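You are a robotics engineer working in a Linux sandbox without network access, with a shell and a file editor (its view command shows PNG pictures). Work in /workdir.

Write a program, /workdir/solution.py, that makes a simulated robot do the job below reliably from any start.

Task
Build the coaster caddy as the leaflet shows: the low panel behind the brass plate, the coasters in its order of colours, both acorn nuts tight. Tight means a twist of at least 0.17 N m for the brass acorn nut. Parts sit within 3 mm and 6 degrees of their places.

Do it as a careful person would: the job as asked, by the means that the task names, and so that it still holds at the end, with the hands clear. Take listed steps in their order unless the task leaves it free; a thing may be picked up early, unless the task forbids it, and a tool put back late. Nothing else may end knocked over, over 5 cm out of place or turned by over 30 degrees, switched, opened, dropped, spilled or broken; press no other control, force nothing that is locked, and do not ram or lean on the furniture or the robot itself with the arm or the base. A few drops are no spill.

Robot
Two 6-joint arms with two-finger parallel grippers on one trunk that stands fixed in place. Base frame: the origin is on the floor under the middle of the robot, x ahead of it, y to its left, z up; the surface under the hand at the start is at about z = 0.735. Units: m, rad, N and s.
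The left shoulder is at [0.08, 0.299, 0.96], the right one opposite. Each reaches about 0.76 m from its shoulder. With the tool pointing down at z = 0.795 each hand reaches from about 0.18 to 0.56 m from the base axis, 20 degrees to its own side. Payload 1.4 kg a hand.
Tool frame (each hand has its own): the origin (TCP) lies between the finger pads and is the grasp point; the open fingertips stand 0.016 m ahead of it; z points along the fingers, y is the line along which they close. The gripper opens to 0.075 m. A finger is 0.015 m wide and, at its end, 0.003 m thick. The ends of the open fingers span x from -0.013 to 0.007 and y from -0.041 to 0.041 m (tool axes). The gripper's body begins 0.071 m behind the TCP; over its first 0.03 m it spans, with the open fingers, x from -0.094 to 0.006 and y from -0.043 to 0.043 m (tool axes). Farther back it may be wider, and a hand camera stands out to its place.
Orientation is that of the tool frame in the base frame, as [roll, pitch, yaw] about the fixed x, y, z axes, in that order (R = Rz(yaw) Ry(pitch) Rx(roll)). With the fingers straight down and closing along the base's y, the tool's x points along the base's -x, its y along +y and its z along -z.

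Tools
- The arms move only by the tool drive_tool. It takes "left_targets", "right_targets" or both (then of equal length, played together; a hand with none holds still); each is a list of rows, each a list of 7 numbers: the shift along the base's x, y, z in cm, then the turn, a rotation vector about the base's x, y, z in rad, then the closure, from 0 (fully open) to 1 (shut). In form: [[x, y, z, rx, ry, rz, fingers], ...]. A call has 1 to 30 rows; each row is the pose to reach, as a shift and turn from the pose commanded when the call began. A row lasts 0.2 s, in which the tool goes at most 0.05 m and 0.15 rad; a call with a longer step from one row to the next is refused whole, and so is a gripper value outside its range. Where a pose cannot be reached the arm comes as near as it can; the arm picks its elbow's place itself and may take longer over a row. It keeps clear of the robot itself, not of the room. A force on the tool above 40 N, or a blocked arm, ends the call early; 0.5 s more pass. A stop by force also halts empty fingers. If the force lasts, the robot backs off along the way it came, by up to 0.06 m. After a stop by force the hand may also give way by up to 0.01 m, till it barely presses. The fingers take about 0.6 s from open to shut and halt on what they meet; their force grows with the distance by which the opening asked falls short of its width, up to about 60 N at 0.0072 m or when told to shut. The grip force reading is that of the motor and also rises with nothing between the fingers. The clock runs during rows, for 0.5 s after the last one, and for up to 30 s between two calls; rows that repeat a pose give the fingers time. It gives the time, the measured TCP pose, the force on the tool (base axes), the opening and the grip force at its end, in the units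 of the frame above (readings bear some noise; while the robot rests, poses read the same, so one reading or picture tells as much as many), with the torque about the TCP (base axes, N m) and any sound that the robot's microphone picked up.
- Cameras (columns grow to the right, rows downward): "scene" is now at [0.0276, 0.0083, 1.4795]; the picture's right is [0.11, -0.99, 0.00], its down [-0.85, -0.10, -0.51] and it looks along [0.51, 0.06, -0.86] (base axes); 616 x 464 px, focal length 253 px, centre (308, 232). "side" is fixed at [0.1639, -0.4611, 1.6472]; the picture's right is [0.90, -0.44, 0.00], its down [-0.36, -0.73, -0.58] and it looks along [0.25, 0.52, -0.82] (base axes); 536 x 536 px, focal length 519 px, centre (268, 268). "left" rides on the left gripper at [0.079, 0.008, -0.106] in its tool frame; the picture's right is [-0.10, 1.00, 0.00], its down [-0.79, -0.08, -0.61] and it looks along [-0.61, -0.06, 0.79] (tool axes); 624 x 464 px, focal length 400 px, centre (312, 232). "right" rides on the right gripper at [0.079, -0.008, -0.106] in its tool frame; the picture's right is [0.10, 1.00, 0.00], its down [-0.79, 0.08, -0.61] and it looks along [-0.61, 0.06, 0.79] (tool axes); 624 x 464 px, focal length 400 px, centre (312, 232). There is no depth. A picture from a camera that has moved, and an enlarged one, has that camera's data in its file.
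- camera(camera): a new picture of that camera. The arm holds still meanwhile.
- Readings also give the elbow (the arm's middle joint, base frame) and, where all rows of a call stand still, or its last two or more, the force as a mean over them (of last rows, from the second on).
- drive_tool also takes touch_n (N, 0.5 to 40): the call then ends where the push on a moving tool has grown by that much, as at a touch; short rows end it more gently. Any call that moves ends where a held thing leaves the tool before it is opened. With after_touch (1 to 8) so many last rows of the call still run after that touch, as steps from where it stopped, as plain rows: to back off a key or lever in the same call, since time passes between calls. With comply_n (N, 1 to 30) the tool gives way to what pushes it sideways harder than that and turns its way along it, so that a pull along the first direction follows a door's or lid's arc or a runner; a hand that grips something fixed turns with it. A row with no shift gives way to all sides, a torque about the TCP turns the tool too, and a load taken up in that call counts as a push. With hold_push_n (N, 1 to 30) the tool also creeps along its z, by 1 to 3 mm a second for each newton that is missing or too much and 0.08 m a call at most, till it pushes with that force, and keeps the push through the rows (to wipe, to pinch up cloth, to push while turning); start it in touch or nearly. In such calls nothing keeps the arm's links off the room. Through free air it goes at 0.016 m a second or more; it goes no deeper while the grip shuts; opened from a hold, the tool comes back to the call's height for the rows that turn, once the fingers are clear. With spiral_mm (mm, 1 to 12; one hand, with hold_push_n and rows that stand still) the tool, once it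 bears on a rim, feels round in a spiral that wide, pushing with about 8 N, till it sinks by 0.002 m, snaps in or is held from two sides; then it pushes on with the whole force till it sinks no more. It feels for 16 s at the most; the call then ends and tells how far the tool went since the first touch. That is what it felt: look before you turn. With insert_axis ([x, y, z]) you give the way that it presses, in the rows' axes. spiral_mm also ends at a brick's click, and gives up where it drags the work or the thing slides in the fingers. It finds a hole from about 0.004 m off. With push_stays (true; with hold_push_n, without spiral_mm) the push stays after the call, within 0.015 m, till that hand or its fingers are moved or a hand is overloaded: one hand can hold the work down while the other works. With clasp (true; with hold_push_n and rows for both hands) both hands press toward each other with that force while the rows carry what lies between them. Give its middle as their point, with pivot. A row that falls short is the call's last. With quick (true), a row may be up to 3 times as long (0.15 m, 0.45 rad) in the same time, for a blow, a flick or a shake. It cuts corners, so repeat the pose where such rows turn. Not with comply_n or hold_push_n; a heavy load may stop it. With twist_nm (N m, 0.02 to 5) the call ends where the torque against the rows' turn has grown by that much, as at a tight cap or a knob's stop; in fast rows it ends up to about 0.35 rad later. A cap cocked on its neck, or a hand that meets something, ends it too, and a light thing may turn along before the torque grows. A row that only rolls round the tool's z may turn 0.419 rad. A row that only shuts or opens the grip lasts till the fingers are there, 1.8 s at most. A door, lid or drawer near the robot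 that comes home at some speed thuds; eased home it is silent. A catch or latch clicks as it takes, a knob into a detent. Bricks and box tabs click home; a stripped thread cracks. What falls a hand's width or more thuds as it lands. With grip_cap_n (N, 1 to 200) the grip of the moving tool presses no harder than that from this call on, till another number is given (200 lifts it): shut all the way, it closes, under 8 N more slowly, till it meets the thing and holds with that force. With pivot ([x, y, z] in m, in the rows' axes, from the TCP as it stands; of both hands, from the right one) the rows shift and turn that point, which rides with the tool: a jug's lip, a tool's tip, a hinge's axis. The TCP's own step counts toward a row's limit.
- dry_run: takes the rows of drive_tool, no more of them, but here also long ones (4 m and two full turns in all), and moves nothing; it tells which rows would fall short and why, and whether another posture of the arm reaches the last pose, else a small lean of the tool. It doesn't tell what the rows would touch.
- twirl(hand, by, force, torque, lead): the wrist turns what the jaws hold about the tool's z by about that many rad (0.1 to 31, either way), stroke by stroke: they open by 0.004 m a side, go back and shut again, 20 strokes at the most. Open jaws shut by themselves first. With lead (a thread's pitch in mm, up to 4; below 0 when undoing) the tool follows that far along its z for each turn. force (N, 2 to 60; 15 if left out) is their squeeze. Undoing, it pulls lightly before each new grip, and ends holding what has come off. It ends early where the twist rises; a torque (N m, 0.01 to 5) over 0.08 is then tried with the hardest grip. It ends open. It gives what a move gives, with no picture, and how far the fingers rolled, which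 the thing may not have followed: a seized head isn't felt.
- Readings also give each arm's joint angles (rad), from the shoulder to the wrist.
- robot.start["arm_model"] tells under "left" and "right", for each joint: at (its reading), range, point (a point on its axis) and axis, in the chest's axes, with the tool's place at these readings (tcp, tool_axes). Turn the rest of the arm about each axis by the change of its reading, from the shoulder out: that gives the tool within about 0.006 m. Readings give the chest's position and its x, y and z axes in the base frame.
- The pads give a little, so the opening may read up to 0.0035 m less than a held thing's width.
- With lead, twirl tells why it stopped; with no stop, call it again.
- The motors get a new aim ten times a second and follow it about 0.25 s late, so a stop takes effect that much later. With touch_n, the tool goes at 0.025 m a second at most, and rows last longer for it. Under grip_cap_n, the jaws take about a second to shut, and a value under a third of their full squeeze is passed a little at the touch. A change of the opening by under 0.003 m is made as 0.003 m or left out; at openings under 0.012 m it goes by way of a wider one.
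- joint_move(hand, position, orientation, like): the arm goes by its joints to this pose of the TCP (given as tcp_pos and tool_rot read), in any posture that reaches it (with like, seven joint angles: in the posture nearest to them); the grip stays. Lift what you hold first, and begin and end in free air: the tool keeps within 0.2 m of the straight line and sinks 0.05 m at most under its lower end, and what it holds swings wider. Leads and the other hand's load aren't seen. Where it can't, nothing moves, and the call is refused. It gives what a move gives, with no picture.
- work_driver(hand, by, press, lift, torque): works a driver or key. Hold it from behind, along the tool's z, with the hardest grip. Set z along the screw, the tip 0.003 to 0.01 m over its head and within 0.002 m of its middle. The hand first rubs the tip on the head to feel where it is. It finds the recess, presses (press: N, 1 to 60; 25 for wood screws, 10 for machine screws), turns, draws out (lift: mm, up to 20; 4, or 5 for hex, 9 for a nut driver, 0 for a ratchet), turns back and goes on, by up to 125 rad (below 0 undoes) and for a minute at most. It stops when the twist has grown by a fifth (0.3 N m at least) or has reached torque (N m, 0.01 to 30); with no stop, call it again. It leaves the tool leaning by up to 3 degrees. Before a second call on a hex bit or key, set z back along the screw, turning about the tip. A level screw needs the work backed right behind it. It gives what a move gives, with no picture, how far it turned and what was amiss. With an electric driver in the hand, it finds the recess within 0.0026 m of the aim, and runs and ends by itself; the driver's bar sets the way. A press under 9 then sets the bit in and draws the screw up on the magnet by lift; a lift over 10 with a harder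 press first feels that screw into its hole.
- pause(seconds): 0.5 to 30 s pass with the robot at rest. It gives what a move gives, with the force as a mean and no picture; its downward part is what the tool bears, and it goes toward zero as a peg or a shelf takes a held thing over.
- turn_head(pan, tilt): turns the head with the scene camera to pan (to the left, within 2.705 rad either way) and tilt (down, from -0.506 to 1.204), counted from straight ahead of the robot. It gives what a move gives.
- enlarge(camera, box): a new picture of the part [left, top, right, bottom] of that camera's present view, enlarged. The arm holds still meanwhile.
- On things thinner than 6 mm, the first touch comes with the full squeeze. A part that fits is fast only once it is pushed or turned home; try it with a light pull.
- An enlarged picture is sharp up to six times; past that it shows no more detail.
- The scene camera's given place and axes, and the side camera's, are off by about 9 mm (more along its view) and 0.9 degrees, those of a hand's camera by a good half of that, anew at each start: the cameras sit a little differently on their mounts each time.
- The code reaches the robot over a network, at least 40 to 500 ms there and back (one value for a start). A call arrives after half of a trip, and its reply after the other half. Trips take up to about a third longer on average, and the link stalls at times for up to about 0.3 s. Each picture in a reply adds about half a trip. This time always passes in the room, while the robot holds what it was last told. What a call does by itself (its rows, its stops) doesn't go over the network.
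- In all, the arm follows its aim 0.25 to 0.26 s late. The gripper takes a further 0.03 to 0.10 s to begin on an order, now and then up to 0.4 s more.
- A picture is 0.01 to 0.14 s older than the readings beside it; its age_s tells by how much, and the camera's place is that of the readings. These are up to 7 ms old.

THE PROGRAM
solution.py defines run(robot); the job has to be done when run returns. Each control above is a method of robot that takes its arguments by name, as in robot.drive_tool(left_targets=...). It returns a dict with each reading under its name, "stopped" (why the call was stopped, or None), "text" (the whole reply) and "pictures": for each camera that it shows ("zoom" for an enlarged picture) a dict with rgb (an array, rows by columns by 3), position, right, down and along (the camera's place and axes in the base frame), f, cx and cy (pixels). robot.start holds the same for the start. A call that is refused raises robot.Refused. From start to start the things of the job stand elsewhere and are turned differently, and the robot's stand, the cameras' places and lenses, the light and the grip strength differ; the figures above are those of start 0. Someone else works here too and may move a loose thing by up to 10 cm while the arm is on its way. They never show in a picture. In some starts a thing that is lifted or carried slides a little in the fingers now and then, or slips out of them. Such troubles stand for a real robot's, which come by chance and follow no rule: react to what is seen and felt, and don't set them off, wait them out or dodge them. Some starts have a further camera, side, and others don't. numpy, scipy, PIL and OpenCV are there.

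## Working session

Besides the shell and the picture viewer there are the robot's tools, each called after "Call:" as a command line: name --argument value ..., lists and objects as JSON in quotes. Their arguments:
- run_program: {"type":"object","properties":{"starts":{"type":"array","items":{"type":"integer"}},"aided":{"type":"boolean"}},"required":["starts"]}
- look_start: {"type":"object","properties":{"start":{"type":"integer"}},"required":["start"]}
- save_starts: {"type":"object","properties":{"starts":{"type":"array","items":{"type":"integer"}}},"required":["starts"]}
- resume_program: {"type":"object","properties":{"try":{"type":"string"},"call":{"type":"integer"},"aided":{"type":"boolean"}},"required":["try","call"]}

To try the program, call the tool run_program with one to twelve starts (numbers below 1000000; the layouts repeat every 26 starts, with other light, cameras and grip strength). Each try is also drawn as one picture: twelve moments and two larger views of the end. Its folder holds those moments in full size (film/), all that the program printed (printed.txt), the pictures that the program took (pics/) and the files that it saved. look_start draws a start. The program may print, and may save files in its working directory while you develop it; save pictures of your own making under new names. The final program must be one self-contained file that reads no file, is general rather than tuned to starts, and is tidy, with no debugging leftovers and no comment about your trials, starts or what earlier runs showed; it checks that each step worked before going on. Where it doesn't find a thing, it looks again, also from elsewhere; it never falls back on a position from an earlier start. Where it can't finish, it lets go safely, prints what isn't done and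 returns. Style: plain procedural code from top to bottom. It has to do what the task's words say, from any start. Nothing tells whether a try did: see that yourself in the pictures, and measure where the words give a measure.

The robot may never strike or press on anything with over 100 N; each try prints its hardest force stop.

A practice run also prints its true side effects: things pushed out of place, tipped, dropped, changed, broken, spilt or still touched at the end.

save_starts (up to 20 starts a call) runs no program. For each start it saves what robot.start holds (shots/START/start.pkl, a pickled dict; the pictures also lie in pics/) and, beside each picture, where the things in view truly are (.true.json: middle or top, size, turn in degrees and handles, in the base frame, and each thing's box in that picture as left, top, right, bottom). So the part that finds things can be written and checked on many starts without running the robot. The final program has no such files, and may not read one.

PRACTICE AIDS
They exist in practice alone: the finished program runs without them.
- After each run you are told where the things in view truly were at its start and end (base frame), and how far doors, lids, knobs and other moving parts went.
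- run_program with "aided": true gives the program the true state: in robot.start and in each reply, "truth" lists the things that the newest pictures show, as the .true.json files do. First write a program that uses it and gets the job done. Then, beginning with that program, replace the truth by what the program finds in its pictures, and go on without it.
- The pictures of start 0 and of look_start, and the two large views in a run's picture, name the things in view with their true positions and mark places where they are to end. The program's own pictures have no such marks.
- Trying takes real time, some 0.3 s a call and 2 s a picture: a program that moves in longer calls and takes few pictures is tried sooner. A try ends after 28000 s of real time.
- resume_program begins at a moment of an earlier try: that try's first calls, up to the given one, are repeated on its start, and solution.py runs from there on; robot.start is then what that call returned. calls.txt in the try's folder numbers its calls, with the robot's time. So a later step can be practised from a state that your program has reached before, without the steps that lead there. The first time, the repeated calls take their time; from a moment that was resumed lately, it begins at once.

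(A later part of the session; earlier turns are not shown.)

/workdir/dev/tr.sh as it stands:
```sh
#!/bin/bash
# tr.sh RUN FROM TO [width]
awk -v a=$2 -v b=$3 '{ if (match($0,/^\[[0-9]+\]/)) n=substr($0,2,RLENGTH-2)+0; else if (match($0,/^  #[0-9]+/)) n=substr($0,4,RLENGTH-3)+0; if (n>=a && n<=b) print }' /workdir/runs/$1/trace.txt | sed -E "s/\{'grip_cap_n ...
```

Call:
run_program --starts '[86,89,90,91,92,93,94,95,96,97,98,99]'

```text
start 86: the program ran to its end; ended at 856 s after 451 calls; force stops 3, the hardest at 46 N; side effects: none; picture: runs/019_start86/film.png
truly, at the start (base frame, m): walnut caddy end middle [0.53, -0.213, 0.806], turned 90.0 degrees; walnut caddy end middle [0.53, -0.283, 0.806], turned 90.0 degrees; tall leather panel middle [0.455, 0.202, 0.776], turned -90.0 degrees; low leather panel middle [0.4, 0.202, 0.762], turned -90.0 degrees; small burgundy coaster middle [0.54, 0.181, 0.789], turned -90.0 degrees; small green coaster middle [0.54, 0.292, 0.789], turned -90.0 degrees; small black coaster middle [0.54, 0.107, 0.789], turned -90.0 degrees; small black coaster middle [0.54, 0.218, 0.789], turned -90.0 degrees; small green coaster middle [0.54, 0.144, 0.789], turned -90.0 degrees; small burgundy coaster middle [0.54, 0.255, 0.789], turned -90.0 degrees; caddy handle middle [0.41, -0.253, 0.76], turned -90.0 degrees; brass acorn nut middle [0.485, -0.353, 0.754], turned -90.0 degrees; brass acorn nut middle [0.55, -0.353, 0.754], turned -90.0 degrees; brass letter y type middle [0.57, 0.438, 0.754], turned 87.0 degrees; brass star type middle [0.57, 0.497, 0.754], turned -86.0 degrees; brass letter h type middle [0.57, 0.378, 0.754], turned 0.0 degrees
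truly, at the end (base frame, m): walnut caddy end middle [0.402, -0.013, 0.816], turned -58.0 degrees; walnut caddy end middle [0.5, -0.173, 0.816], turned 121.0 degrees; tall leather panel middle [0.493, -0.066, 0.786], turned -59.0 degrees; low leather panel middle [0.408, -0.118, 0.772], turned -59.0 degrees; small burgundy coaster middle [0.484, -0.149, 0.799], turned -59.0 degrees; small green coaster middle [0.431, -0.06, 0.799], turned -59.0 degrees; small black coaster middle [0.459, -0.107, 0.799], turned -59.0 degrees; small black coaster middle [0.444, -0.085, 0.799], turned -59.0 degrees; small green coaster middle [0.472, -0.129, 0.799], turned -59.0 degrees; small burgundy coaster middle [0.419, -0.037, 0.799], turned -59.0 degrees; caddy handle middle [0.401, -0.243, 0.76], turned -90.0 degrees; brass acorn nut middle [0.485, -0.353, 0.754], turned -90.0 degrees; brass acorn nut middle [0.55, -0.353, 0.754], turned -90.0 degrees; brass letter y type middle [0.57, 0.438, 0.754], turned 87.0 degrees; brass letter h type middle [0.57, 0.378, 0.754], turned 0.0 degrees; brass star type middle [0.57, 0.497, 0.754], turned -86.0 degrees
Stopped: the handle could neither be fitted nor put down.
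Not done: handle, right nut, left nut

start 89: the program ran to its end; ended at 979 s after 490 calls; force stops 0; side effects: none; picture: runs/019_start89/film.png
truly, at the start (base frame, m): walnut caddy end middle [0.53, -0.213, 0.806], turned 90.0 degrees; walnut caddy end middle [0.53, -0.283, 0.806], turned 90.0 degrees; tall leather panel middle [0.455, 0.202, 0.776], turned -90.0 degrees; low leather panel middle [0.4, 0.202, 0.762], turned -90.0 degrees; small burgundy coaster middle [0.54, 0.181, 0.789], turned -90.0 degrees; small green coaster middle [0.54, 0.292, 0.789], turned -90.0 degrees; small black coaster middle [0.54, 0.107, 0.789], turned -90.0 degrees; small black coaster middle [0.54, 0.218, 0.789], turned -90.0 degrees; small green coaster middle [0.54, 0.144, 0.789], turned -90.0 degrees; small burgundy coaster middle [0.54, 0.255, 0.789], turned -90.0 degrees; caddy handle middle [0.41, -0.253, 0.76], turned -90.0 degrees; brass acorn nut middle [0.485, -0.353, 0.754], turned -90.0 degrees; brass acorn nut middle [0.56, -0.369, 0.754], turned -70.0 degrees; brass letter y type middle [0.57, 0.438, 0.754], turned 87.0 degrees; brass star type middle [0.57, 0.497, 0.754], turned -86.0 degrees; brass letter h type middle [0.57, 0.378, 0.754], turned 0.0 degrees
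truly, at the end (base frame, m): walnut caddy end middle [0.501, 0.051, 0.816], turned -90.0 degrees; walnut caddy end middle [0.499, -0.137, 0.816], turned 90.0 degrees; tall leather panel middle [0.55, -0.044, 0.786], turned -91.0 degrees; low leather panel middle [0.449, -0.044, 0.772], turned -90.0 degrees; small burgundy coaster middle [0.498, -0.108, 0.799], turned -90.0 degrees; small green coaster middle [0.499, -0.004, 0.799], turned -90.0 degrees; small black coaster middle [0.499, -0.056, 0.799], turned -90.0 degrees; small black coaster middle [0.499, -0.03, 0.799], turned -90.0 degrees; small green coaster middle [0.499, -0.082, 0.799], turned -90.0 degrees; small burgundy coaster middle [0.498, 0.022, 0.799], turned -90.0 degrees; caddy handle middle [0.5, -0.043, 0.885], turned -90.0 degrees; brass acorn nut middle [0.485, -0.353, 0.754], turned -90.0 degrees; brass acorn nut middle [0.551, -0.245, 0.754], turned 69.0 degrees; brass letter y type middle [0.57, 0.438, 0.754], turned 87.0 degrees; brass letter h type middle [0.57, 0.378, 0.754], turned 0.0 degrees; brass star type middle [0.57, 0.497, 0.754], turned -86.0 degrees
Stopped: the right nut did not go into its place.
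Not done: right nut, left nut

start 90: the program ran to its end; ended at 1632 s after 673 calls; force stops 0; side effects: none; picture: runs/019_start90/film.png
truly, at the start (base frame, m): walnut caddy end middle [0.53, -0.263, 0.806], turned 90.0 degrees; walnut caddy end middle [0.53, -0.333, 0.806], turned 90.0 degrees; tall leather panel middle [0.455, 0.152, 0.776], turned -90.0 degrees; low leather panel middle [0.4, 0.152, 0.762], turned -90.0 degrees; small burgundy coaster middle [0.54, 0.131, 0.789], turned -90.0 degrees; small green coaster middle [0.54, 0.242, 0.789], turned -90.0 degrees; small black coaster middle [0.54, 0.057, 0.789], turned -90.0 degrees; small black coaster middle [0.54, 0.168, 0.789], turned -90.0 degrees; small green coaster middle [0.54, 0.094, 0.789], turned -90.0 degrees; small burgundy coaster middle [0.54, 0.205, 0.789], turned -90.0 degrees; caddy handle middle [0.41, -0.303, 0.76], turned -90.0 degrees; brass acorn nut middle [0.505, -0.389, 0.754], turned 104.0 degrees; brass acorn nut middle [0.55, -0.403, 0.754], turned -90.0 degrees; brass star type middle [0.57, 0.447, 0.754], turned -86.0 degrees; brass letter y type middle [0.57, 0.388, 0.754], turned 87.0 degrees; brass letter s type middle [0.57, 0.507, 0.754], turned 2.0 degrees
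truly, at the end (base frame, m): walnut caddy end middle [0.505, -0.001, 0.816], turned -91.0 degrees; walnut caddy end middle [0.502, -0.188, 0.816], turned 89.0 degrees; tall leather panel middle [0.554, -0.095, 0.786], turned -91.0 degrees; low leather panel middle [0.453, -0.095, 0.772], turned -91.0 degrees; small burgundy coaster middle [0.503, -0.159, 0.799], turned -91.0 degrees; small green coaster middle [0.506, -0.055, 0.799], turned -91.0 degrees; small black coaster middle [0.504, -0.107, 0.799], turned -91.0 degrees; small black coaster middle [0.504, -0.081, 0.799], turned -91.0 degrees; small green coaster middle [0.503, -0.133, 0.799], turned -91.0 degrees; small burgundy coaster middle [0.505, -0.029, 0.799], turned -91.0 degrees; caddy handle middle [0.504, -0.094, 0.885], turned -91.0 degrees; brass acorn nut middle [0.505, -0.001, 0.901], turned 139.0 degrees; brass acorn nut middle [0.501, -0.187, 0.901], turned -77.0 degrees; brass star type middle [0.57, 0.447, 0.754], turned -86.0 degrees; brass letter y type middle [0.57, 0.388, 0.754], turned 87.0 degrees; brass letter s type middle [0.57, 0.507, 0.754], turned 2.0 degrees
The caddy is built and both nuts are tight.

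start 91: the program ran to its end; ended at 1614 s after 664 calls; force stops 0; side effects: none; picture: runs/019_start91/film.png
truly, at the start (base frame, m): walnut caddy end middle [0.53, -0.213, 0.806], turned 90.0 degrees; walnut caddy end middle [0.53, -0.283, 0.806], turned 90.0 degrees; tall leather panel middle [0.455, 0.202, 0.776], turned -90.0 degrees; low leather panel middle [0.4, 0.202, 0.762], turned -90.0 degrees; small burgundy coaster middle [0.54, 0.181, 0.789], turned -90.0 degrees; small green coaster middle [0.54, 0.292, 0.789], turned -90.0 degrees; small black coaster middle [0.54, 0.107, 0.789], turned -90.0 degrees; small black coaster middle [0.54, 0.218, 0.789], turned -90.0 degrees; small green coaster middle [0.54, 0.144, 0.789], turned -90.0 degrees; small burgundy coaster middle [0.54, 0.255, 0.789], turned -90.0 degrees; caddy handle middle [0.41, -0.253, 0.76], turned -90.0 degrees; brass acorn nut middle [0.5, -0.359, 0.754], turned -75.0 degrees; brass acorn nut middle [0.55, -0.353, 0.754], turned -90.0 degrees; caddy base middle [0.5, -0.043, 0.822], turned -90.0 degrees; caddy project board middle [0.5, -0.043, 0.752], turned -90.0 degrees; brass letter y type middle [0.57, 0.438, 0.754], turned 87.0 degrees
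truly, at the end (base frame, m): walnut caddy end middle [0.507, 0.049, 0.816], turned -91.0 degrees; walnut caddy end middle [0.504, -0.138, 0.816], turned 89.0 degrees; tall leather panel middle [0.556, -0.046, 0.786], turned -91.0 degrees; low leather panel middle [0.455, -0.044, 0.772], turned -91.0 degrees; small burgundy coaster middle [0.506, -0.109, 0.799], turned -91.0 degrees; small green coaster middle [0.508, -0.005, 0.799], turned -91.0 degrees; small black coaster middle [0.506, -0.057, 0.799], turned -91.0 degrees; small black coaster middle [0.508, -0.031, 0.799], turned -91.0 degrees; small green coaster middle [0.506, -0.083, 0.799], turned -91.0 degrees; small burgundy coaster middle [0.508, 0.021, 0.799], turned -91.0 degrees; caddy handle middle [0.506, -0.044, 0.885], turned -91.0 degrees; brass acorn nut middle [0.503, -0.137, 0.901], turned -103.0 degrees; brass acorn nut middle [0.507, 0.049, 0.901], turned -39.0 degrees; brass letter y type middle [0.57, 0.438, 0.754], turned 87.0 degrees; brass letter h type middle [0.57, 0.378, 0.754], turned 0.0 degrees; brass star type middle [0.57, 0.497, 0.754], turned -86.0 degrees
The caddy is built and both nuts are tight.

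start 92: the program ran to its end; ended at 1696 s after 711 calls; force stops 0; side effects: none; picture: runs/019_start92/film.png
truly, at the start (base frame, m): walnut caddy end middle [0.53, -0.213, 0.806], turned 90.0 degrees; walnut caddy end middle [0.53, -0.283, 0.806], turned 90.0 degrees; tall leather panel middle [0.455, 0.202, 0.776], turned -90.0 degrees; low leather panel middle [0.4, 0.202, 0.762], turned -90.0 degrees; small burgundy coaster middle [0.54, 0.181, 0.789], turned -90.0 degrees; small green coaster middle [0.54, 0.292, 0.789], turned -90.0 degrees; small black coaster middle [0.54, 0.107, 0.789], turned -90.0 degrees; small black coaster middle [0.54, 0.218, 0.789], turned -90.0 degrees; small green coaster middle [0.54, 0.144, 0.789], turned -90.0 degrees; small burgundy coaster middle [0.54, 0.255, 0.789], turned -90.0 degrees; caddy handle middle [0.41, -0.253, 0.76], turned -90.0 degrees; brass acorn nut middle [0.483, -0.37, 0.754], turned -82.0 degrees; brass acorn nut middle [0.55, -0.353, 0.754], turned -90.0 degrees; caddy base middle [0.5, -0.043, 0.822], turned -90.0 degrees; caddy project board middle [0.5, -0.043, 0.752], turned -90.0 degrees; brass letter y type middle [0.57, 0.438, 0.754], turned 87.0 degrees
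truly, at the end (base frame, m): walnut caddy end middle [0.505, 0.051, 0.816], turned -91.0 degrees; walnut caddy end middle [0.502, -0.136, 0.816], turned 89.0 degrees; tall leather panel middle [0.554, -0.044, 0.786], turned -91.0 degrees; low leather panel middle [0.453, -0.041, 0.772], turned -91.0 degrees; small burgundy coaster middle [0.503, -0.108, 0.799], turned -91.0 degrees; small green coaster middle [0.505, -0.003, 0.799], turned -91.0 degrees; small black coaster middle [0.503, -0.055, 0.799], turned -91.0 degrees; small black coaster middle [0.505, -0.029, 0.799], turned -91.0 degrees; small green coaster middle [0.502, -0.081, 0.799], turned -91.0 degrees; small burgundy coaster middle [0.506, 0.022, 0.799], turned -91.0 degrees; caddy handle middle [0.504, -0.042, 0.885], turned -91.0 degrees; brass acorn nut middle [0.505, 0.051, 0.901], turned -12.0 degrees; brass acorn nut middle [0.502, -0.136, 0.901], turned -77.0 degrees; brass letter y type middle [0.57, 0.438, 0.754], turned 87.0 degrees; brass letter h type middle [0.57, 0.378, 0.754], turned 0.0 degrees; brass star type middle [0.57, 0.497, 0.754], turned -86.0 degrees
The caddy is built and both nuts are tight.

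start 93: the program ran to its end; ended at 1489 s after 679 calls; force stops 0; side effects: none; picture: runs/019_start93/film.png
truly, at the start (base frame, m): walnut caddy end middle [0.53, -0.263, 0.806], turned 90.0 degrees; walnut caddy end middle [0.53, -0.333, 0.806], turned 90.0 degrees; tall leather panel middle [0.455, 0.152, 0.776], turned -90.0 degrees; low leather panel middle [0.4, 0.152, 0.762], turned -90.0 degrees; small burgundy coaster middle [0.54, 0.131, 0.789], turned -90.0 degrees; small green coaster middle [0.54, 0.242, 0.789], turned -90.0 degrees; small black coaster middle [0.54, 0.057, 0.789], turned -90.0 degrees; small black coaster middle [0.54, 0.168, 0.789], turned -90.0 degrees; small green coaster middle [0.54, 0.094, 0.789], turned -90.0 degrees; small burgundy coaster middle [0.54, 0.205, 0.789], turned -90.0 degrees; caddy handle middle [0.41, -0.303, 0.76], turned -90.0 degrees; brass acorn nut middle [0.483, -0.418, 0.754], turned 44.0 degrees; brass acorn nut middle [0.55, -0.403, 0.754], turned -90.0 degrees; caddy base middle [0.5, -0.093, 0.822], turned -90.0 degrees; caddy project board middle [0.5, -0.093, 0.752], turned -90.0 degrees; brass star type middle [0.57, 0.447, 0.754], turned -86.0 degrees
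truly, at the end (base frame, m): walnut caddy end middle [0.503, 0.001, 0.816], turned -91.0 degrees; walnut caddy end middle [0.502, -0.186, 0.816], turned 90.0 degrees; tall leather panel middle [0.553, -0.093, 0.786], turned -91.0 degrees; low leather panel middle [0.452, -0.093, 0.772], turned -91.0 degrees; small burgundy coaster middle [0.502, -0.157, 0.799], turned -91.0 degrees; small green coaster middle [0.504, -0.053, 0.799], turned -90.0 degrees; small black coaster middle [0.503, -0.105, 0.799], turned -90.0 degrees; small black coaster middle [0.503, -0.079, 0.799], turned -91.0 degrees; small green coaster middle [0.503, -0.131, 0.799], turned -91.0 degrees; small burgundy coaster middle [0.504, -0.027, 0.799], turned -91.0 degrees; caddy handle middle [0.503, -0.092, 0.885], turned -91.0 degrees; brass acorn nut middle [0.502, -0.186, 0.901], turned 79.0 degrees; brass acorn nut middle [0.503, 0.001, 0.901], turned -40.0 degrees; brass star type middle [0.57, 0.447, 0.754], turned -86.0 degrees; brass letter y type middle [0.57, 0.388, 0.754], turned 87.0 degrees; brass letter s type middle [0.57, 0.507, 0.754], turned 2.0 degrees
The caddy is built and both nuts are tight.

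start 94: the program ran to its end; ended at 1659 s after 677 calls; force stops 0; side effects: none; picture: runs/019_start94/film.png
truly, at the start (base frame, m): walnut caddy end middle [0.53, -0.213, 0.806], turned 90.0 degrees; walnut caddy end middle [0.53, -0.283, 0.806], turned 90.0 degrees; tall leather panel middle [0.455, 0.202, 0.776], turned -90.0 degrees; low leather panel middle [0.4, 0.202, 0.762], turned -90.0 degrees; small burgundy coaster middle [0.54, 0.181, 0.789], turned -90.0 degrees; small green coaster middle [0.54, 0.292, 0.789], turned -90.0 degrees; small black coaster middle [0.54, 0.107, 0.789], turned -90.0 degrees; small black coaster middle [0.54, 0.218, 0.789], turned -90.0 degrees; small green coaster middle [0.54, 0.144, 0.789], turned -90.0 degrees; small burgundy coaster middle [0.54, 0.255, 0.789], turned -90.0 degrees; caddy handle middle [0.41, -0.253, 0.76], turned -90.0 degrees; brass acorn nut middle [0.47, -0.365, 0.754], turned 178.0 degrees; brass acorn nut middle [0.542, -0.345, 0.754], turned -123.0 degrees; brass letter y type middle [0.57, 0.438, 0.754], turned 87.0 degrees; brass star type middle [0.57, 0.497, 0.754], turned -86.0 degrees; brass letter h type middle [0.57, 0.378, 0.754], turned 0.0 degrees
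truly, at the end (base frame, m): walnut caddy end middle [0.506, 0.051, 0.816], turned -91.0 degrees; walnut caddy end middle [0.503, -0.137, 0.816], turned 90.0 degrees; tall leather panel middle [0.555, -0.044, 0.786], turned -91.0 degrees; low leather panel middle [0.453, -0.044, 0.772], turned -91.0 degrees; small burgundy coaster middle [0.504, -0.108, 0.799], turned -91.0 degrees; small green coaster middle [0.506, -0.004, 0.799], turned -91.0 degrees; small black coaster middle [0.503, -0.056, 0.799], turned -91.0 degrees; small black coaster middle [0.507, -0.03, 0.799], turned -91.0 degrees; small green coaster middle [0.505, -0.082, 0.799], turned -91.0 degrees; small burgundy coaster middle [0.504, 0.022, 0.799], turned -91.0 degrees; caddy handle middle [0.504, -0.044, 0.885], turned -91.0 degrees; brass acorn nut middle [0.505, 0.05, 0.901], turned -112.0 degrees; brass acorn nut middle [0.502, -0.137, 0.901], turned -110.0 degrees; brass letter y type middle [0.57, 0.438, 0.754], turned 87.0 degrees; brass letter h type middle [0.57, 0.378, 0.754], turned 0.0 degrees; brass star type middle [0.57, 0.497, 0.754], turned -86.0 degrees
The caddy is built and both nuts are tight.

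start 95: the program ran to its end; ended at 1586 s after 693 calls; force stops 0; side effects: none; picture: runs/019_start95/film.png
truly, at the start (base frame, m): walnut caddy end middle [0.53, -0.163, 0.806], turned 90.0 degrees; walnut caddy end middle [0.53, -0.233, 0.806], turned 90.0 degrees; tall leather panel middle [0.455, 0.252, 0.776], turned -90.0 degrees; low leather panel middle [0.4, 0.252, 0.762], turned -90.0 degrees; small burgundy coaster middle [0.54, 0.231, 0.789], turned -90.0 degrees; small green coaster middle [0.54, 0.342, 0.789], turned -90.0 degrees; small black coaster middle [0.54, 0.157, 0.789], turned -90.0 degrees; small black coaster middle [0.54, 0.268, 0.789], turned -90.0 degrees; small green coaster middle [0.54, 0.194, 0.789], turned -90.0 degrees; small burgundy coaster middle [0.54, 0.305, 0.789], turned -90.0 degrees; caddy handle middle [0.41, -0.203, 0.76], turned -90.0 degrees; brass acorn nut middle [0.47, -0.322, 0.754], turned -148.0 degrees; brass acorn nut middle [0.545, -0.32, 0.754], turned -123.0 degrees; brass letter y type middle [0.57, 0.488, 0.754], turned 87.0 degrees; brass letter h type middle [0.57, 0.428, 0.754], turned 0.0 degrees; brass star type middle [0.57, 0.547, 0.754], turned -86.0 degrees
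truly, at the end (base frame, m): walnut caddy end middle [0.507, 0.1, 0.816], turned -91.0 degrees; walnut caddy end middle [0.504, -0.087, 0.816], turned 89.0 degrees; tall leather panel middle [0.555, 0.006, 0.786], turned -91.0 degrees; low leather panel middle [0.454, 0.009, 0.772], turned -91.0 degrees; small burgundy coaster middle [0.503, -0.059, 0.799], turned -91.0 degrees; small green coaster middle [0.507, 0.046, 0.799], turned -91.0 degrees; small black coaster middle [0.505, -0.007, 0.799], turned -91.0 degrees; small black coaster middle [0.506, 0.02, 0.799], turned -91.0 degrees; small green coaster middle [0.504, -0.032, 0.799], turned -91.0 degrees; small burgundy coaster middle [0.507, 0.071, 0.799], turned -91.0 degrees; caddy handle middle [0.505, 0.006, 0.885], turned -91.0 degrees; brass acorn nut middle [0.506, 0.1, 0.901], turned -92.0 degrees; brass acorn nut middle [0.503, -0.087, 0.901], turned -109.0 degrees; brass letter h type middle [0.57, 0.428, 0.754], turned 0.0 degrees; brass letter y type middle [0.57, 0.488, 0.754], turned 87.0 degrees; brass star type middle [0.57, 0.547, 0.754], turned -86.0 degrees
The caddy is built and both nuts are tight.

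start 96: the program ran to its end; ended at 739 s after 349 calls; force stops 0; side effects: none; picture: runs/019_start96/film.png
truly, at the start (base frame, m): walnut caddy end middle [0.53, -0.213, 0.806], turned 90.0 degrees; walnut caddy end middle [0.53, -0.283, 0.806], turned 90.0 degrees; tall leather panel middle [0.455, 0.202, 0.776], turned -90.0 degrees; low leather panel middle [0.4, 0.202, 0.762], turned -90.0 degrees; small burgundy coaster middle [0.54, 0.181, 0.789], turned -90.0 degrees; small green coaster middle [0.54, 0.292, 0.789], turned -90.0 degrees; small black coaster middle [0.54, 0.107, 0.789], turned -90.0 degrees; small black coaster middle [0.54, 0.218, 0.789], turned -90.0 degrees; small green coaster middle [0.54, 0.144, 0.789], turned -90.0 degrees; small burgundy coaster middle [0.54, 0.255, 0.789], turned -90.0 degrees; caddy handle middle [0.41, -0.253, 0.76], turned -90.0 degrees; brass acorn nut middle [0.485, -0.353, 0.754], turned -90.0 degrees; brass acorn nut middle [0.537, -0.364, 0.754], turned 88.0 degrees; caddy base middle [0.5, -0.043, 0.822], turned -90.0 degrees; caddy project board middle [0.5, -0.043, 0.752], turned -90.0 degrees; brass letter y type middle [0.57, 0.438, 0.754], turned 87.0 degrees
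truly, at the end (base frame, m): walnut caddy end middle [0.506, 0.076, 0.816], turned -92.0 degrees; walnut caddy end middle [0.5, -0.111, 0.816], turned 87.0 degrees; tall leather panel middle [0.553, -0.019, 0.786], turned -92.0 degrees; low leather panel middle [0.452, -0.014, 0.772], turned -92.0 degrees; small burgundy coaster middle [0.501, -0.082, 0.799], turned -92.0 degrees; small green coaster middle [0.504, 0.021, 0.799], turned -92.0 degrees; small black coaster middle [0.501, -0.03, 0.799], turned -92.0 degrees; small black coaster middle [0.503, -0.004, 0.799], turned -92.0 degrees; small green coaster middle [0.501, -0.056, 0.799], turned -92.0 degrees; small burgundy coaster middle [0.54, 0.255, 0.789], turned -90.0 degrees; caddy handle middle [0.41, -0.253, 0.76], turned -90.0 degrees; brass acorn nut middle [0.485, -0.353, 0.754], turned -90.0 degrees; brass acorn nut middle [0.537, -0.364, 0.754], turned 88.0 degrees; brass letter y type middle [0.57, 0.438, 0.754], turned 87.0 degrees; brass letter h type middle [0.57, 0.378, 0.754], turned 0.0 degrees; brass star type middle [0.57, 0.497, 0.754], turned -86.0 degrees
Stopped: the first burgundy coaster is nowhere to be seen standing on the board.
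Not done: first burgundy coaster, second burgundy coaster, handle, right nut, left nut

start 97: the program ran to its end; ended at 1490 s after 677 calls; force stops 0; side effects: none; picture: runs/019_start97/film.png
truly, at the start (base frame, m): walnut caddy end middle [0.53, -0.213, 0.806], turned 90.0 degrees; walnut caddy end middle [0.53, -0.283, 0.806], turned 90.0 degrees; tall leather panel middle [0.455, 0.202, 0.776], turned -90.0 degrees; low leather panel middle [0.4, 0.202, 0.762], turned -90.0 degrees; small burgundy coaster middle [0.54, 0.181, 0.789], turned -90.0 degrees; small green coaster middle [0.54, 0.292, 0.789], turned -90.0 degrees; small black coaster middle [0.54, 0.107, 0.789], turned -90.0 degrees; small black coaster middle [0.54, 0.218, 0.789], turned -90.0 degrees; small green coaster middle [0.54, 0.144, 0.789], turned -90.0 degrees; small burgundy coaster middle [0.54, 0.255, 0.789], turned -90.0 degrees; caddy handle middle [0.41, -0.253, 0.76], turned -90.0 degrees; brass acorn nut middle [0.485, -0.353, 0.754], turned -90.0 degrees; brass acorn nut middle [0.55, -0.353, 0.754], turned -90.0 degrees; caddy base middle [0.5, -0.043, 0.822], turned -90.0 degrees; caddy project board middle [0.5, -0.043, 0.752], turned -90.0 degrees; brass star type middle [0.57, 0.497, 0.754], turned -86.0 degrees
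truly, at the end (base frame, m): walnut caddy end middle [0.506, 0.049, 0.816], turned -92.0 degrees; walnut caddy end middle [0.501, -0.138, 0.816], turned 88.0 degrees; tall leather panel middle [0.554, -0.047, 0.786], turned -92.0 degrees; low leather panel middle [0.453, -0.043, 0.772], turned -92.0 degrees; small burgundy coaster middle [0.502, -0.109, 0.799], turned -92.0 degrees; small green coaster middle [0.506, -0.006, 0.799], turned -92.0 degrees; small black coaster middle [0.504, -0.057, 0.799], turned -92.0 degrees; small black coaster middle [0.504, -0.031, 0.799], turned -92.0 degrees; small green coaster middle [0.502, -0.083, 0.799], turned -92.0 degrees; small burgundy coaster middle [0.507, 0.02, 0.799], turned -92.0 degrees; caddy handle middle [0.504, -0.044, 0.885], turned -92.0 degrees; brass acorn nut middle [0.507, 0.049, 0.901], turned -119.0 degrees; brass acorn nut middle [0.501, -0.138, 0.901], turned -78.0 degrees; brass letter y type middle [0.57, 0.438, 0.754], turned 87.0 degrees; brass star type middle [0.57, 0.497, 0.754], turned -86.0 degrees; brass letter h type middle [0.57, 0.378, 0.754], turned 0.0 degrees
The caddy is built and both nuts are tight.

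start 98: the program ran to its end; ended at 1662 s after 645 calls; force stops 0; side effects: none; picture: runs/019_start98/film.png
truly, at the start (base frame, m): walnut caddy end middle [0.48, -0.113, 0.806], turned 90.0 degrees; walnut caddy end middle [0.48, -0.183, 0.806], turned 90.0 degrees; tall leather panel middle [0.405, 0.302, 0.776], turned -90.0 degrees; low leather panel middle [0.35, 0.302, 0.762], turned -90.0 degrees; small burgundy coaster middle [0.49, 0.281, 0.789], turned -90.0 degrees; small green coaster middle [0.49, 0.392, 0.789], turned -90.0 degrees; small black coaster middle [0.49, 0.207, 0.789], turned -90.0 degrees; small black coaster middle [0.49, 0.318, 0.789], turned -90.0 degrees; small green coaster middle [0.49, 0.244, 0.789], turned -90.0 degrees; small burgundy coaster middle [0.49, 0.355, 0.789], turned -90.0 degrees; caddy handle middle [0.36, -0.153, 0.76], turned -90.0 degrees; brass acorn nut middle [0.435, -0.253, 0.754], turned -90.0 degrees; brass acorn nut middle [0.5, -0.253, 0.754], turned -90.0 degrees; caddy base middle [0.45, 0.057, 0.822], turned -90.0 degrees; caddy project board middle [0.45, 0.057, 0.752], turned -90.0 degrees; brass letter h type middle [0.52, 0.478, 0.754], turned 0.0 degrees
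truly, at the end (base frame, m): walnut caddy end middle [0.452, 0.15, 0.816], turned -91.0 degrees; walnut caddy end middle [0.451, -0.037, 0.816], turned 90.0 degrees; tall leather panel middle [0.502, 0.056, 0.786], turned -90.0 degrees; low leather panel middle [0.401, 0.058, 0.772], turned -90.0 degrees; small burgundy coaster middle [0.451, -0.009, 0.799], turned -90.0 degrees; small green coaster middle [0.452, 0.096, 0.799], turned -90.0 degrees; small black coaster middle [0.452, 0.044, 0.799], turned -90.0 degrees; small black coaster middle [0.451, 0.069, 0.799], turned -90.0 degrees; small green coaster middle [0.45, 0.018, 0.799], turned -90.0 degrees; small burgundy coaster middle [0.452, 0.122, 0.799], turned -90.0 degrees; caddy handle middle [0.452, 0.056, 0.885], turned -90.0 degrees; brass acorn nut middle [0.451, -0.037, 0.901], turned -118.0 degrees; brass acorn nut middle [0.452, 0.15, 0.901], turned -14.0 degrees; brass letter h type middle [0.52, 0.478, 0.754], turned 0.0 degrees; brass letter y type middle [0.52, 0.538, 0.754], turned 87.0 degrees; brass star type middle [0.52, 0.597, 0.754], turned -86.0 degrees
The caddy is built and both nuts are tight.

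start 99: the program ran to its end; ended at 1411 s after 645 calls; force stops 0; side effects: none; picture: runs/019_start99/film.png
truly, at the start (base frame, m): walnut caddy end middle [0.53, -0.213, 0.806], turned 90.0 degrees; walnut caddy end middle [0.53, -0.283, 0.806], turned 90.0 degrees; tall leather panel middle [0.455, 0.202, 0.776], turned -90.0 degrees; low leather panel middle [0.4, 0.202, 0.762], turned -90.0 degrees; small burgundy coaster middle [0.54, 0.181, 0.789], turned -90.0 degrees; small green coaster middle [0.54, 0.292, 0.789], turned -90.0 degrees; small black coaster middle [0.54, 0.107, 0.789], turned -90.0 degrees; small black coaster middle [0.54, 0.218, 0.789], turned -90.0 degrees; small green coaster middle [0.54, 0.144, 0.789], turned -90.0 degrees; small burgundy coaster middle [0.54, 0.255, 0.789], turned -90.0 degrees; caddy handle middle [0.41, -0.253, 0.76], turned -90.0 degrees; brass acorn nut middle [0.477, -0.333, 0.754], turned 17.0 degrees; brass acorn nut middle [0.555, -0.323, 0.754], turned 110.0 degrees; caddy base middle [0.5, -0.043, 0.822], turned -90.0 degrees; caddy project board middle [0.5, -0.043, 0.752], turned -90.0 degrees; brass letter y type middle [0.57, 0.438, 0.754], turned 87.0 degrees
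truly, at the end (base frame, m): walnut caddy end middle [0.505, 0.05, 0.816], turned -90.0 degrees; walnut caddy end middle [0.504, -0.138, 0.816], turned 89.0 degrees; tall leather panel middle [0.555, -0.046, 0.786], turned -90.0 degrees; low leather panel middle [0.454, -0.045, 0.772], turned -90.0 degrees; small burgundy coaster middle [0.506, -0.109, 0.799], turned -90.0 degrees; small green coaster middle [0.506, -0.005, 0.799], turned -90.0 degrees; small black coaster middle [0.506, -0.057, 0.799], turned -90.0 degrees; small black coaster middle [0.507, -0.031, 0.799], turned -90.0 degrees; small green coaster middle [0.506, -0.083, 0.799], turned -90.0 degrees; small burgundy coaster middle [0.506, 0.021, 0.799], turned -90.0 degrees; caddy handle middle [0.505, -0.044, 0.885], turned -90.0 degrees; brass acorn nut middle [0.504, -0.137, 0.901], turned -11.0 degrees; brass acorn nut middle [0.505, 0.049, 0.901], turned 61.0 degrees; brass letter y type middle [0.57, 0.438, 0.754], turned 87.0 degrees; brass letter h type middle [0.57, 0.378, 0.754], turned 0.0 degrees; brass star type middle [0.57, 0.497, 0.754], turned -86.0 degrees
The caddy is built and both nuts are tight.
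```

```bash
cd /workdir/dev; python3 a3.py 019; grep -c 'STEP.*True' ../runs/019_start*/trace.txt | cut -d: -f2 | tr '\n' ' '; grep -c 'STEP.*False' ../runs/019_start*/trace.txt | cut -d: -f2| tr '\n' ' ';  grep -c 'MOUTH.*False' ../runs/019_start*/trace.txt | cut -d: -f2| tr '\n' ' '; echo; ./tr.sh 019_start96 305 349 200
```

```text
019_start86 le:enter41@138 le:snapG@145 STOP@#412stopped in row 24 (right hand): the force on the tool passed h:take-fail@412 h:found@414 h:found@427 h:INSERT ha@427 h:INSERT ha@427 STOP@#435stopped in row 6 (right hand): the force on the tool passed  h:PUT_ASIDE@437 h:snapG@441 STOP@#444stopped in row 5 (right hand): the force on the tool passed  h:PUT_ASIDE@446 STOP@#447stopped in row 6 (right hand): the force on the tool changed {'tp': 2, 'fbc': 2, 'sbc': 3, 'h': 2} Mz [] off 1.72
019_start89 tp:snapG@154 tp:ENTER Fal@154 tp:INSERT ta@156 tp:INSERT ta@156 tp:snapG@161 tp:PUT_ASIDE@166 tp:found@168 lp:snapG@211 lp:snapG@215 sbc:snapG@371 h:enter30@424 STOP@#438stopped in row 5 (right hand): the held thing left the tool; rn:found@442 STOP@#450stopped in row 8 (right hand): the held thing left the tool; rn:found@455 rn:take-fail@458 rn:found@461 rn:take-fail@464 rn:found@466 rn:take-fail@469 rn:found@472 rn:take-fail@475 rn:found@478 rn:take-fail@481 rn:found@484 rn:take-fail@487 rn:found@490 {'tp': 3, 'fbc': 2, 'sbc': 2, 'rn': 7} Mz [] off 1.25
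019_start90 fbc:take-fail@314 fbc:found@317 ln:take-fail@527 ln:found@529 {'tp': 2, 'fbc': 3, 'sbc': 2, 'ln': 2} Mz [0.34, 0.4] off 1.44
019_start91 ln:enter18@542 {'tp': 2, 'fbc': 2, 'sbc': 2} Mz [0.44, 0.35] off 1.73
019_start92 re:enter32@75 le:enter39@153 h:enter24@437 {'tp': 2, 'fbc': 2, 'sbc': 2} Mz [0.4, 0.39] off 1.69
019_start93  {'tp': 2, 'fbc': 2, 'sbc': 2} Mz [0.36, 0.4] off 1.51
019_start94 le:enter37@134 tp:snapG@177 {'tp': 2, 'fbc': 2, 'sbc': 2} Mz [0.36, 0.36] off 1.71
019_start95 h:enter23@393 ln:enter25@577 {'tp': 2, 'fbc': 2, 'sbc': 2, 'ln': 2} Mz [0.33, 0.35] off 1.55
019_start96 fbc:take-fail@332 fbc:snap@336 fbc:snap@336 fbc:snap@338 fbc:snap@338 {'tp': 2, 'fbc': 3} Mz [] off 1.36
019_start97 le:enter42@136 fbc:found@364 {'tp': 2, 'fbc': 2, 'sbc': 2} Mz [0.38, 0.35] off 1.07
019_start98 le:snapG@83 ln:take-fail@513 ln:found@515 {'fbc': 2, 'sbc': 2, 'ln': 3} Mz [0.4, 0.47] off 1.74
019_start99  {'tp': 2, 'fbc': 2, 'sbc': 2} Mz [0.43, 0.38] off 1.07
2 3 3 3 3 3 3 3 2 3 3 3 3 1 0 0 5 0 1 1 0 3 0 0 0 1 0 1 1 0 2 2 0 0 0 0 
[306] look board:232/0.77 base:39/0.72 first burgundy coaster:69/0.77 rel base [0.48 -0.05 0.11]
 #307 t577.5 l3 F[0.4, -0.4, 1.1] Mz0.0 gap 16.1 0.0 
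[307] -> err [-1.56 -0.33 -0.94 0.08 -0.05 -0.36]
 #308 t579.1 l5 F[-0.1, 0.7, 1.0] Mz-0.02 gap 16.1 0.0 
[308] -> err [0.28 -0.48 0.53 -0.1 0.13 0.25]
 #309 t580.5 l3 F[0.4, 0.1, 1.1] Mz0.03 gap 5.1 53.9 
 #310 t583.4 l11 F[1.1, 0.0, -1.7] Mz0.0 gap 5.1 54.2 
[310] -> err [2.73 0.18 1.14 -0.05 0.29 0.18]
[310] TAKE first burgundy coaster True
 #311 t587.5 l17 F[-0.6, 1.1, -1.8] Mz-0.01 gap 5.1 54.2 
 #312 t592.9 r20 F[2.2, -1.1, 0.0] Mz0.0 gap 75.0 0.0 
[315] look board:271/0.91 base:149/0.71 first burgundy coaster:136/0.98 rel [0.19 -1.89 112.45 0.02 0.36 -0.28] base [-0.23 0.37 -0.11] grip [-0.35 0.14 -0.58 -0.05 0.16 0.09]
 #316 t597.6 l13 F[1.4, -1.0, 0.5] Mz-0.03 gap 5.1 54.0 
[316] -> rel [-0.89 1.02 21.19 0.34 0.33 -0.04]
[319] look board:312/0.88 base:131/0.81 first burgundy coaster:37/0.62 rel [-0.8 1.8 20.53 0.13 0.31 0.14] base [-0.1 -0.39 -0.21] grip [-0.18 0.08 -0.34 0. 0.11 0.03]
 #320 t601.4 l3 F[-2.1, 2.5, 0.1] Mz-0.02 gap 5.1 53.8 
[320] -> rel [0.41 -0.29 15.84 -0.15 -0.27 0.14]
 #321 t602.8 l4 F[-0.6, 1.9, -0.1] Mz-0.04 gap 5.1 54.0 
[321] -> rel [0.22 0.14 8.99 -0.08 -0.05 0.05]
[321] MOUTH first burgundy coaster True
[321] ENTER True
 #322 t604.0 l3 F[-0.7, -0.5, 0.5] Mz0.04 gap 5.1 53.4 
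[322] -> rel [-0.11 0.35 2.15 0.01 -0.06 0.08]
 #323 t605.6 l3 F[0.0, 0.5, 0.5] Mz-0.02 gap 13.1 0.1 
 #324 t607.3 l5 F[-1.3, 1.2, -1.5] Mz-0.03 gap 13.1 0.1 
[324] -> err [1.77 -0.18 1.41 -0.07 0.06 -0.01]
[327] look board:251/0.92 base:113/0.93 first burgundy coaster:43/0.56 rel [-0.68 0.37 -2.42 -0.7 -0.03 0.24] base [-0.18 -0.18 -0.18]
[327] INSERT first burgundy coaster True [-0.68 0.37 -2.42 -0.7 -0.03 0.24]
[327] PLAN first burgundy coaster r at [-30. 0. 81.] yaw -0 pitch 55 goal [-0. -65. 10.] -0 cost 1.65 room 5.8 drop 0
 #328 t616.9 l30 F[1.5, 1.6, 0.9] Mz0.0 gap 13.1 0.1 
 #329 t619.0 l7 F[-1.5, -1.5, -1.3] Mz0.01 gap 13.1 0.0 
 #330 t625.1 r27 F[-0.8, -3.0, -1.9] Mz-0.02 gap 14.5 0.1 
[332] look board:94/0.71 base:133/0.31 first burgundy coaster:40/0.10 rel base [1.43 -0.49 -1.96]
[332] TAKE first burgundy coaster False
 #333 t631.2 r22 F[-0.5, 0.3, 0.4] Mz0.01 gap 14.7 0.1 
[334] look board:173/0.91 base:209/0.25 rel base [1.89 -0.19 -1.95]
[334] LOOK_FOR first burgundy coaster False [-0.99 -64.76 7.61 -0.73 -0.03 -1.7 ] base
[335] look board:260/0.93 base:90/0.28 rel base [1.94 -0.39 -2.15]
[335] LOOK_FOR first burgundy coaster False [-1.16 -64.95 7.61 -0.73 -0.03 -1.9 ] base
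[336] look board:545/0.80 base:102/0.28 rel base [1.97 -0.37 -1.96]
[336] SNAP first burgundy coaster [40.29 297.75 -0.13 -0.46 -0.11 0.09]
[336] SNAP first burgundy coaster [39.47 107.23 -0.07 9.43 -3.72 -47.55]
[336] LOOK_FOR first burgundy coaster False [-0.91 -64.94 7.61 -0.73 -0.03 -1.71] base
 #337 t658.0 r16 F[-0.8, -0.7, 0.0] Mz0.03 gap 14.7 0.1 
[338] look board:333/0.75 base:138/0.23 rel base [1.72 -0.65 -2.01]
[338] SNAP first burgundy coaster [32.92 295.67 -0.16 -5.1 1.25 -19.8 ]
[338] SNAP first burgundy coaster [40.04 308.44 0.03 8.11 0.24 2.2 ]
[338] LOOK_FOR first burgundy coaster False [-1.22 -65.22 7.61 -0.72 -0.03 -1.76] base
 #339 t672.2 r14 F[-0.8, -0.3, -0.4] Mz0.03 gap 14.7 0.1 
[340] look board:231/0.72 base:149/0.29 rel base [1.66 -0.67 -1.96]
[340] LOOK_FOR first burgundy coaster False [-1.23 -65.23 7.61 -0.72 -0.03 -1.72] base
 #341 t688.4 r26 F[-1.3, -0.3, -0.6] Mz0.01 gap 14.7 0.1 
[342] look board:232/0.81 base:85/0.12 rel base [2.12 0.49 -1.81]
[342] LOOK_FOR first burgundy coaster False [-0.6 -64.08 7.61 -0.72 -0.03 -1.57] base
 #343 t702.4 r18 F[0.5, -0.2, 0.9] Mz0.04 gap 14.7 0.1 
 #344 t709.2 l30 F[-1.7, 2.5, 0.0] Mz-0.02 gap 13.1 0.1 
 #345 t710.1 l1 F[0.4, 1.6, -1.6] Mz-0.04 gap 13.1 0.2 
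[346] look board:206/0.79 base:134/0.21 rel base [1.86 -0.65 -2.03]
[346] LOOK_FOR first burgundy coaster False [-1.11 -65.21 7.61 -0.72 -0.03 -1.79] base
[346] travel failed left [-146.47 -131.73 197.74]
 #347 t726.1 l14 F[-1.3, 0.5, -0.5] Mz0.0 gap 13.1 0.1 
[348] look board:136/1.00 base:48/0.08 rel base [2.14 -1.63 -2.12]
[348] LOOK_FOR first burgundy coaster False [-0.93 -66.18 7.61 -0.72 -0.03 -1.87] base
 #349 t738.7 l26 F[1.4, 0.4, 1.3] Mz0.01 gap 13.1 0.0 
[349] real 1550 {'drive_tool': (200, 1036), 'turn_head': (1, 3), 'camera': (94, 137), 'enlarge': (54, 86)} cpu 198
```

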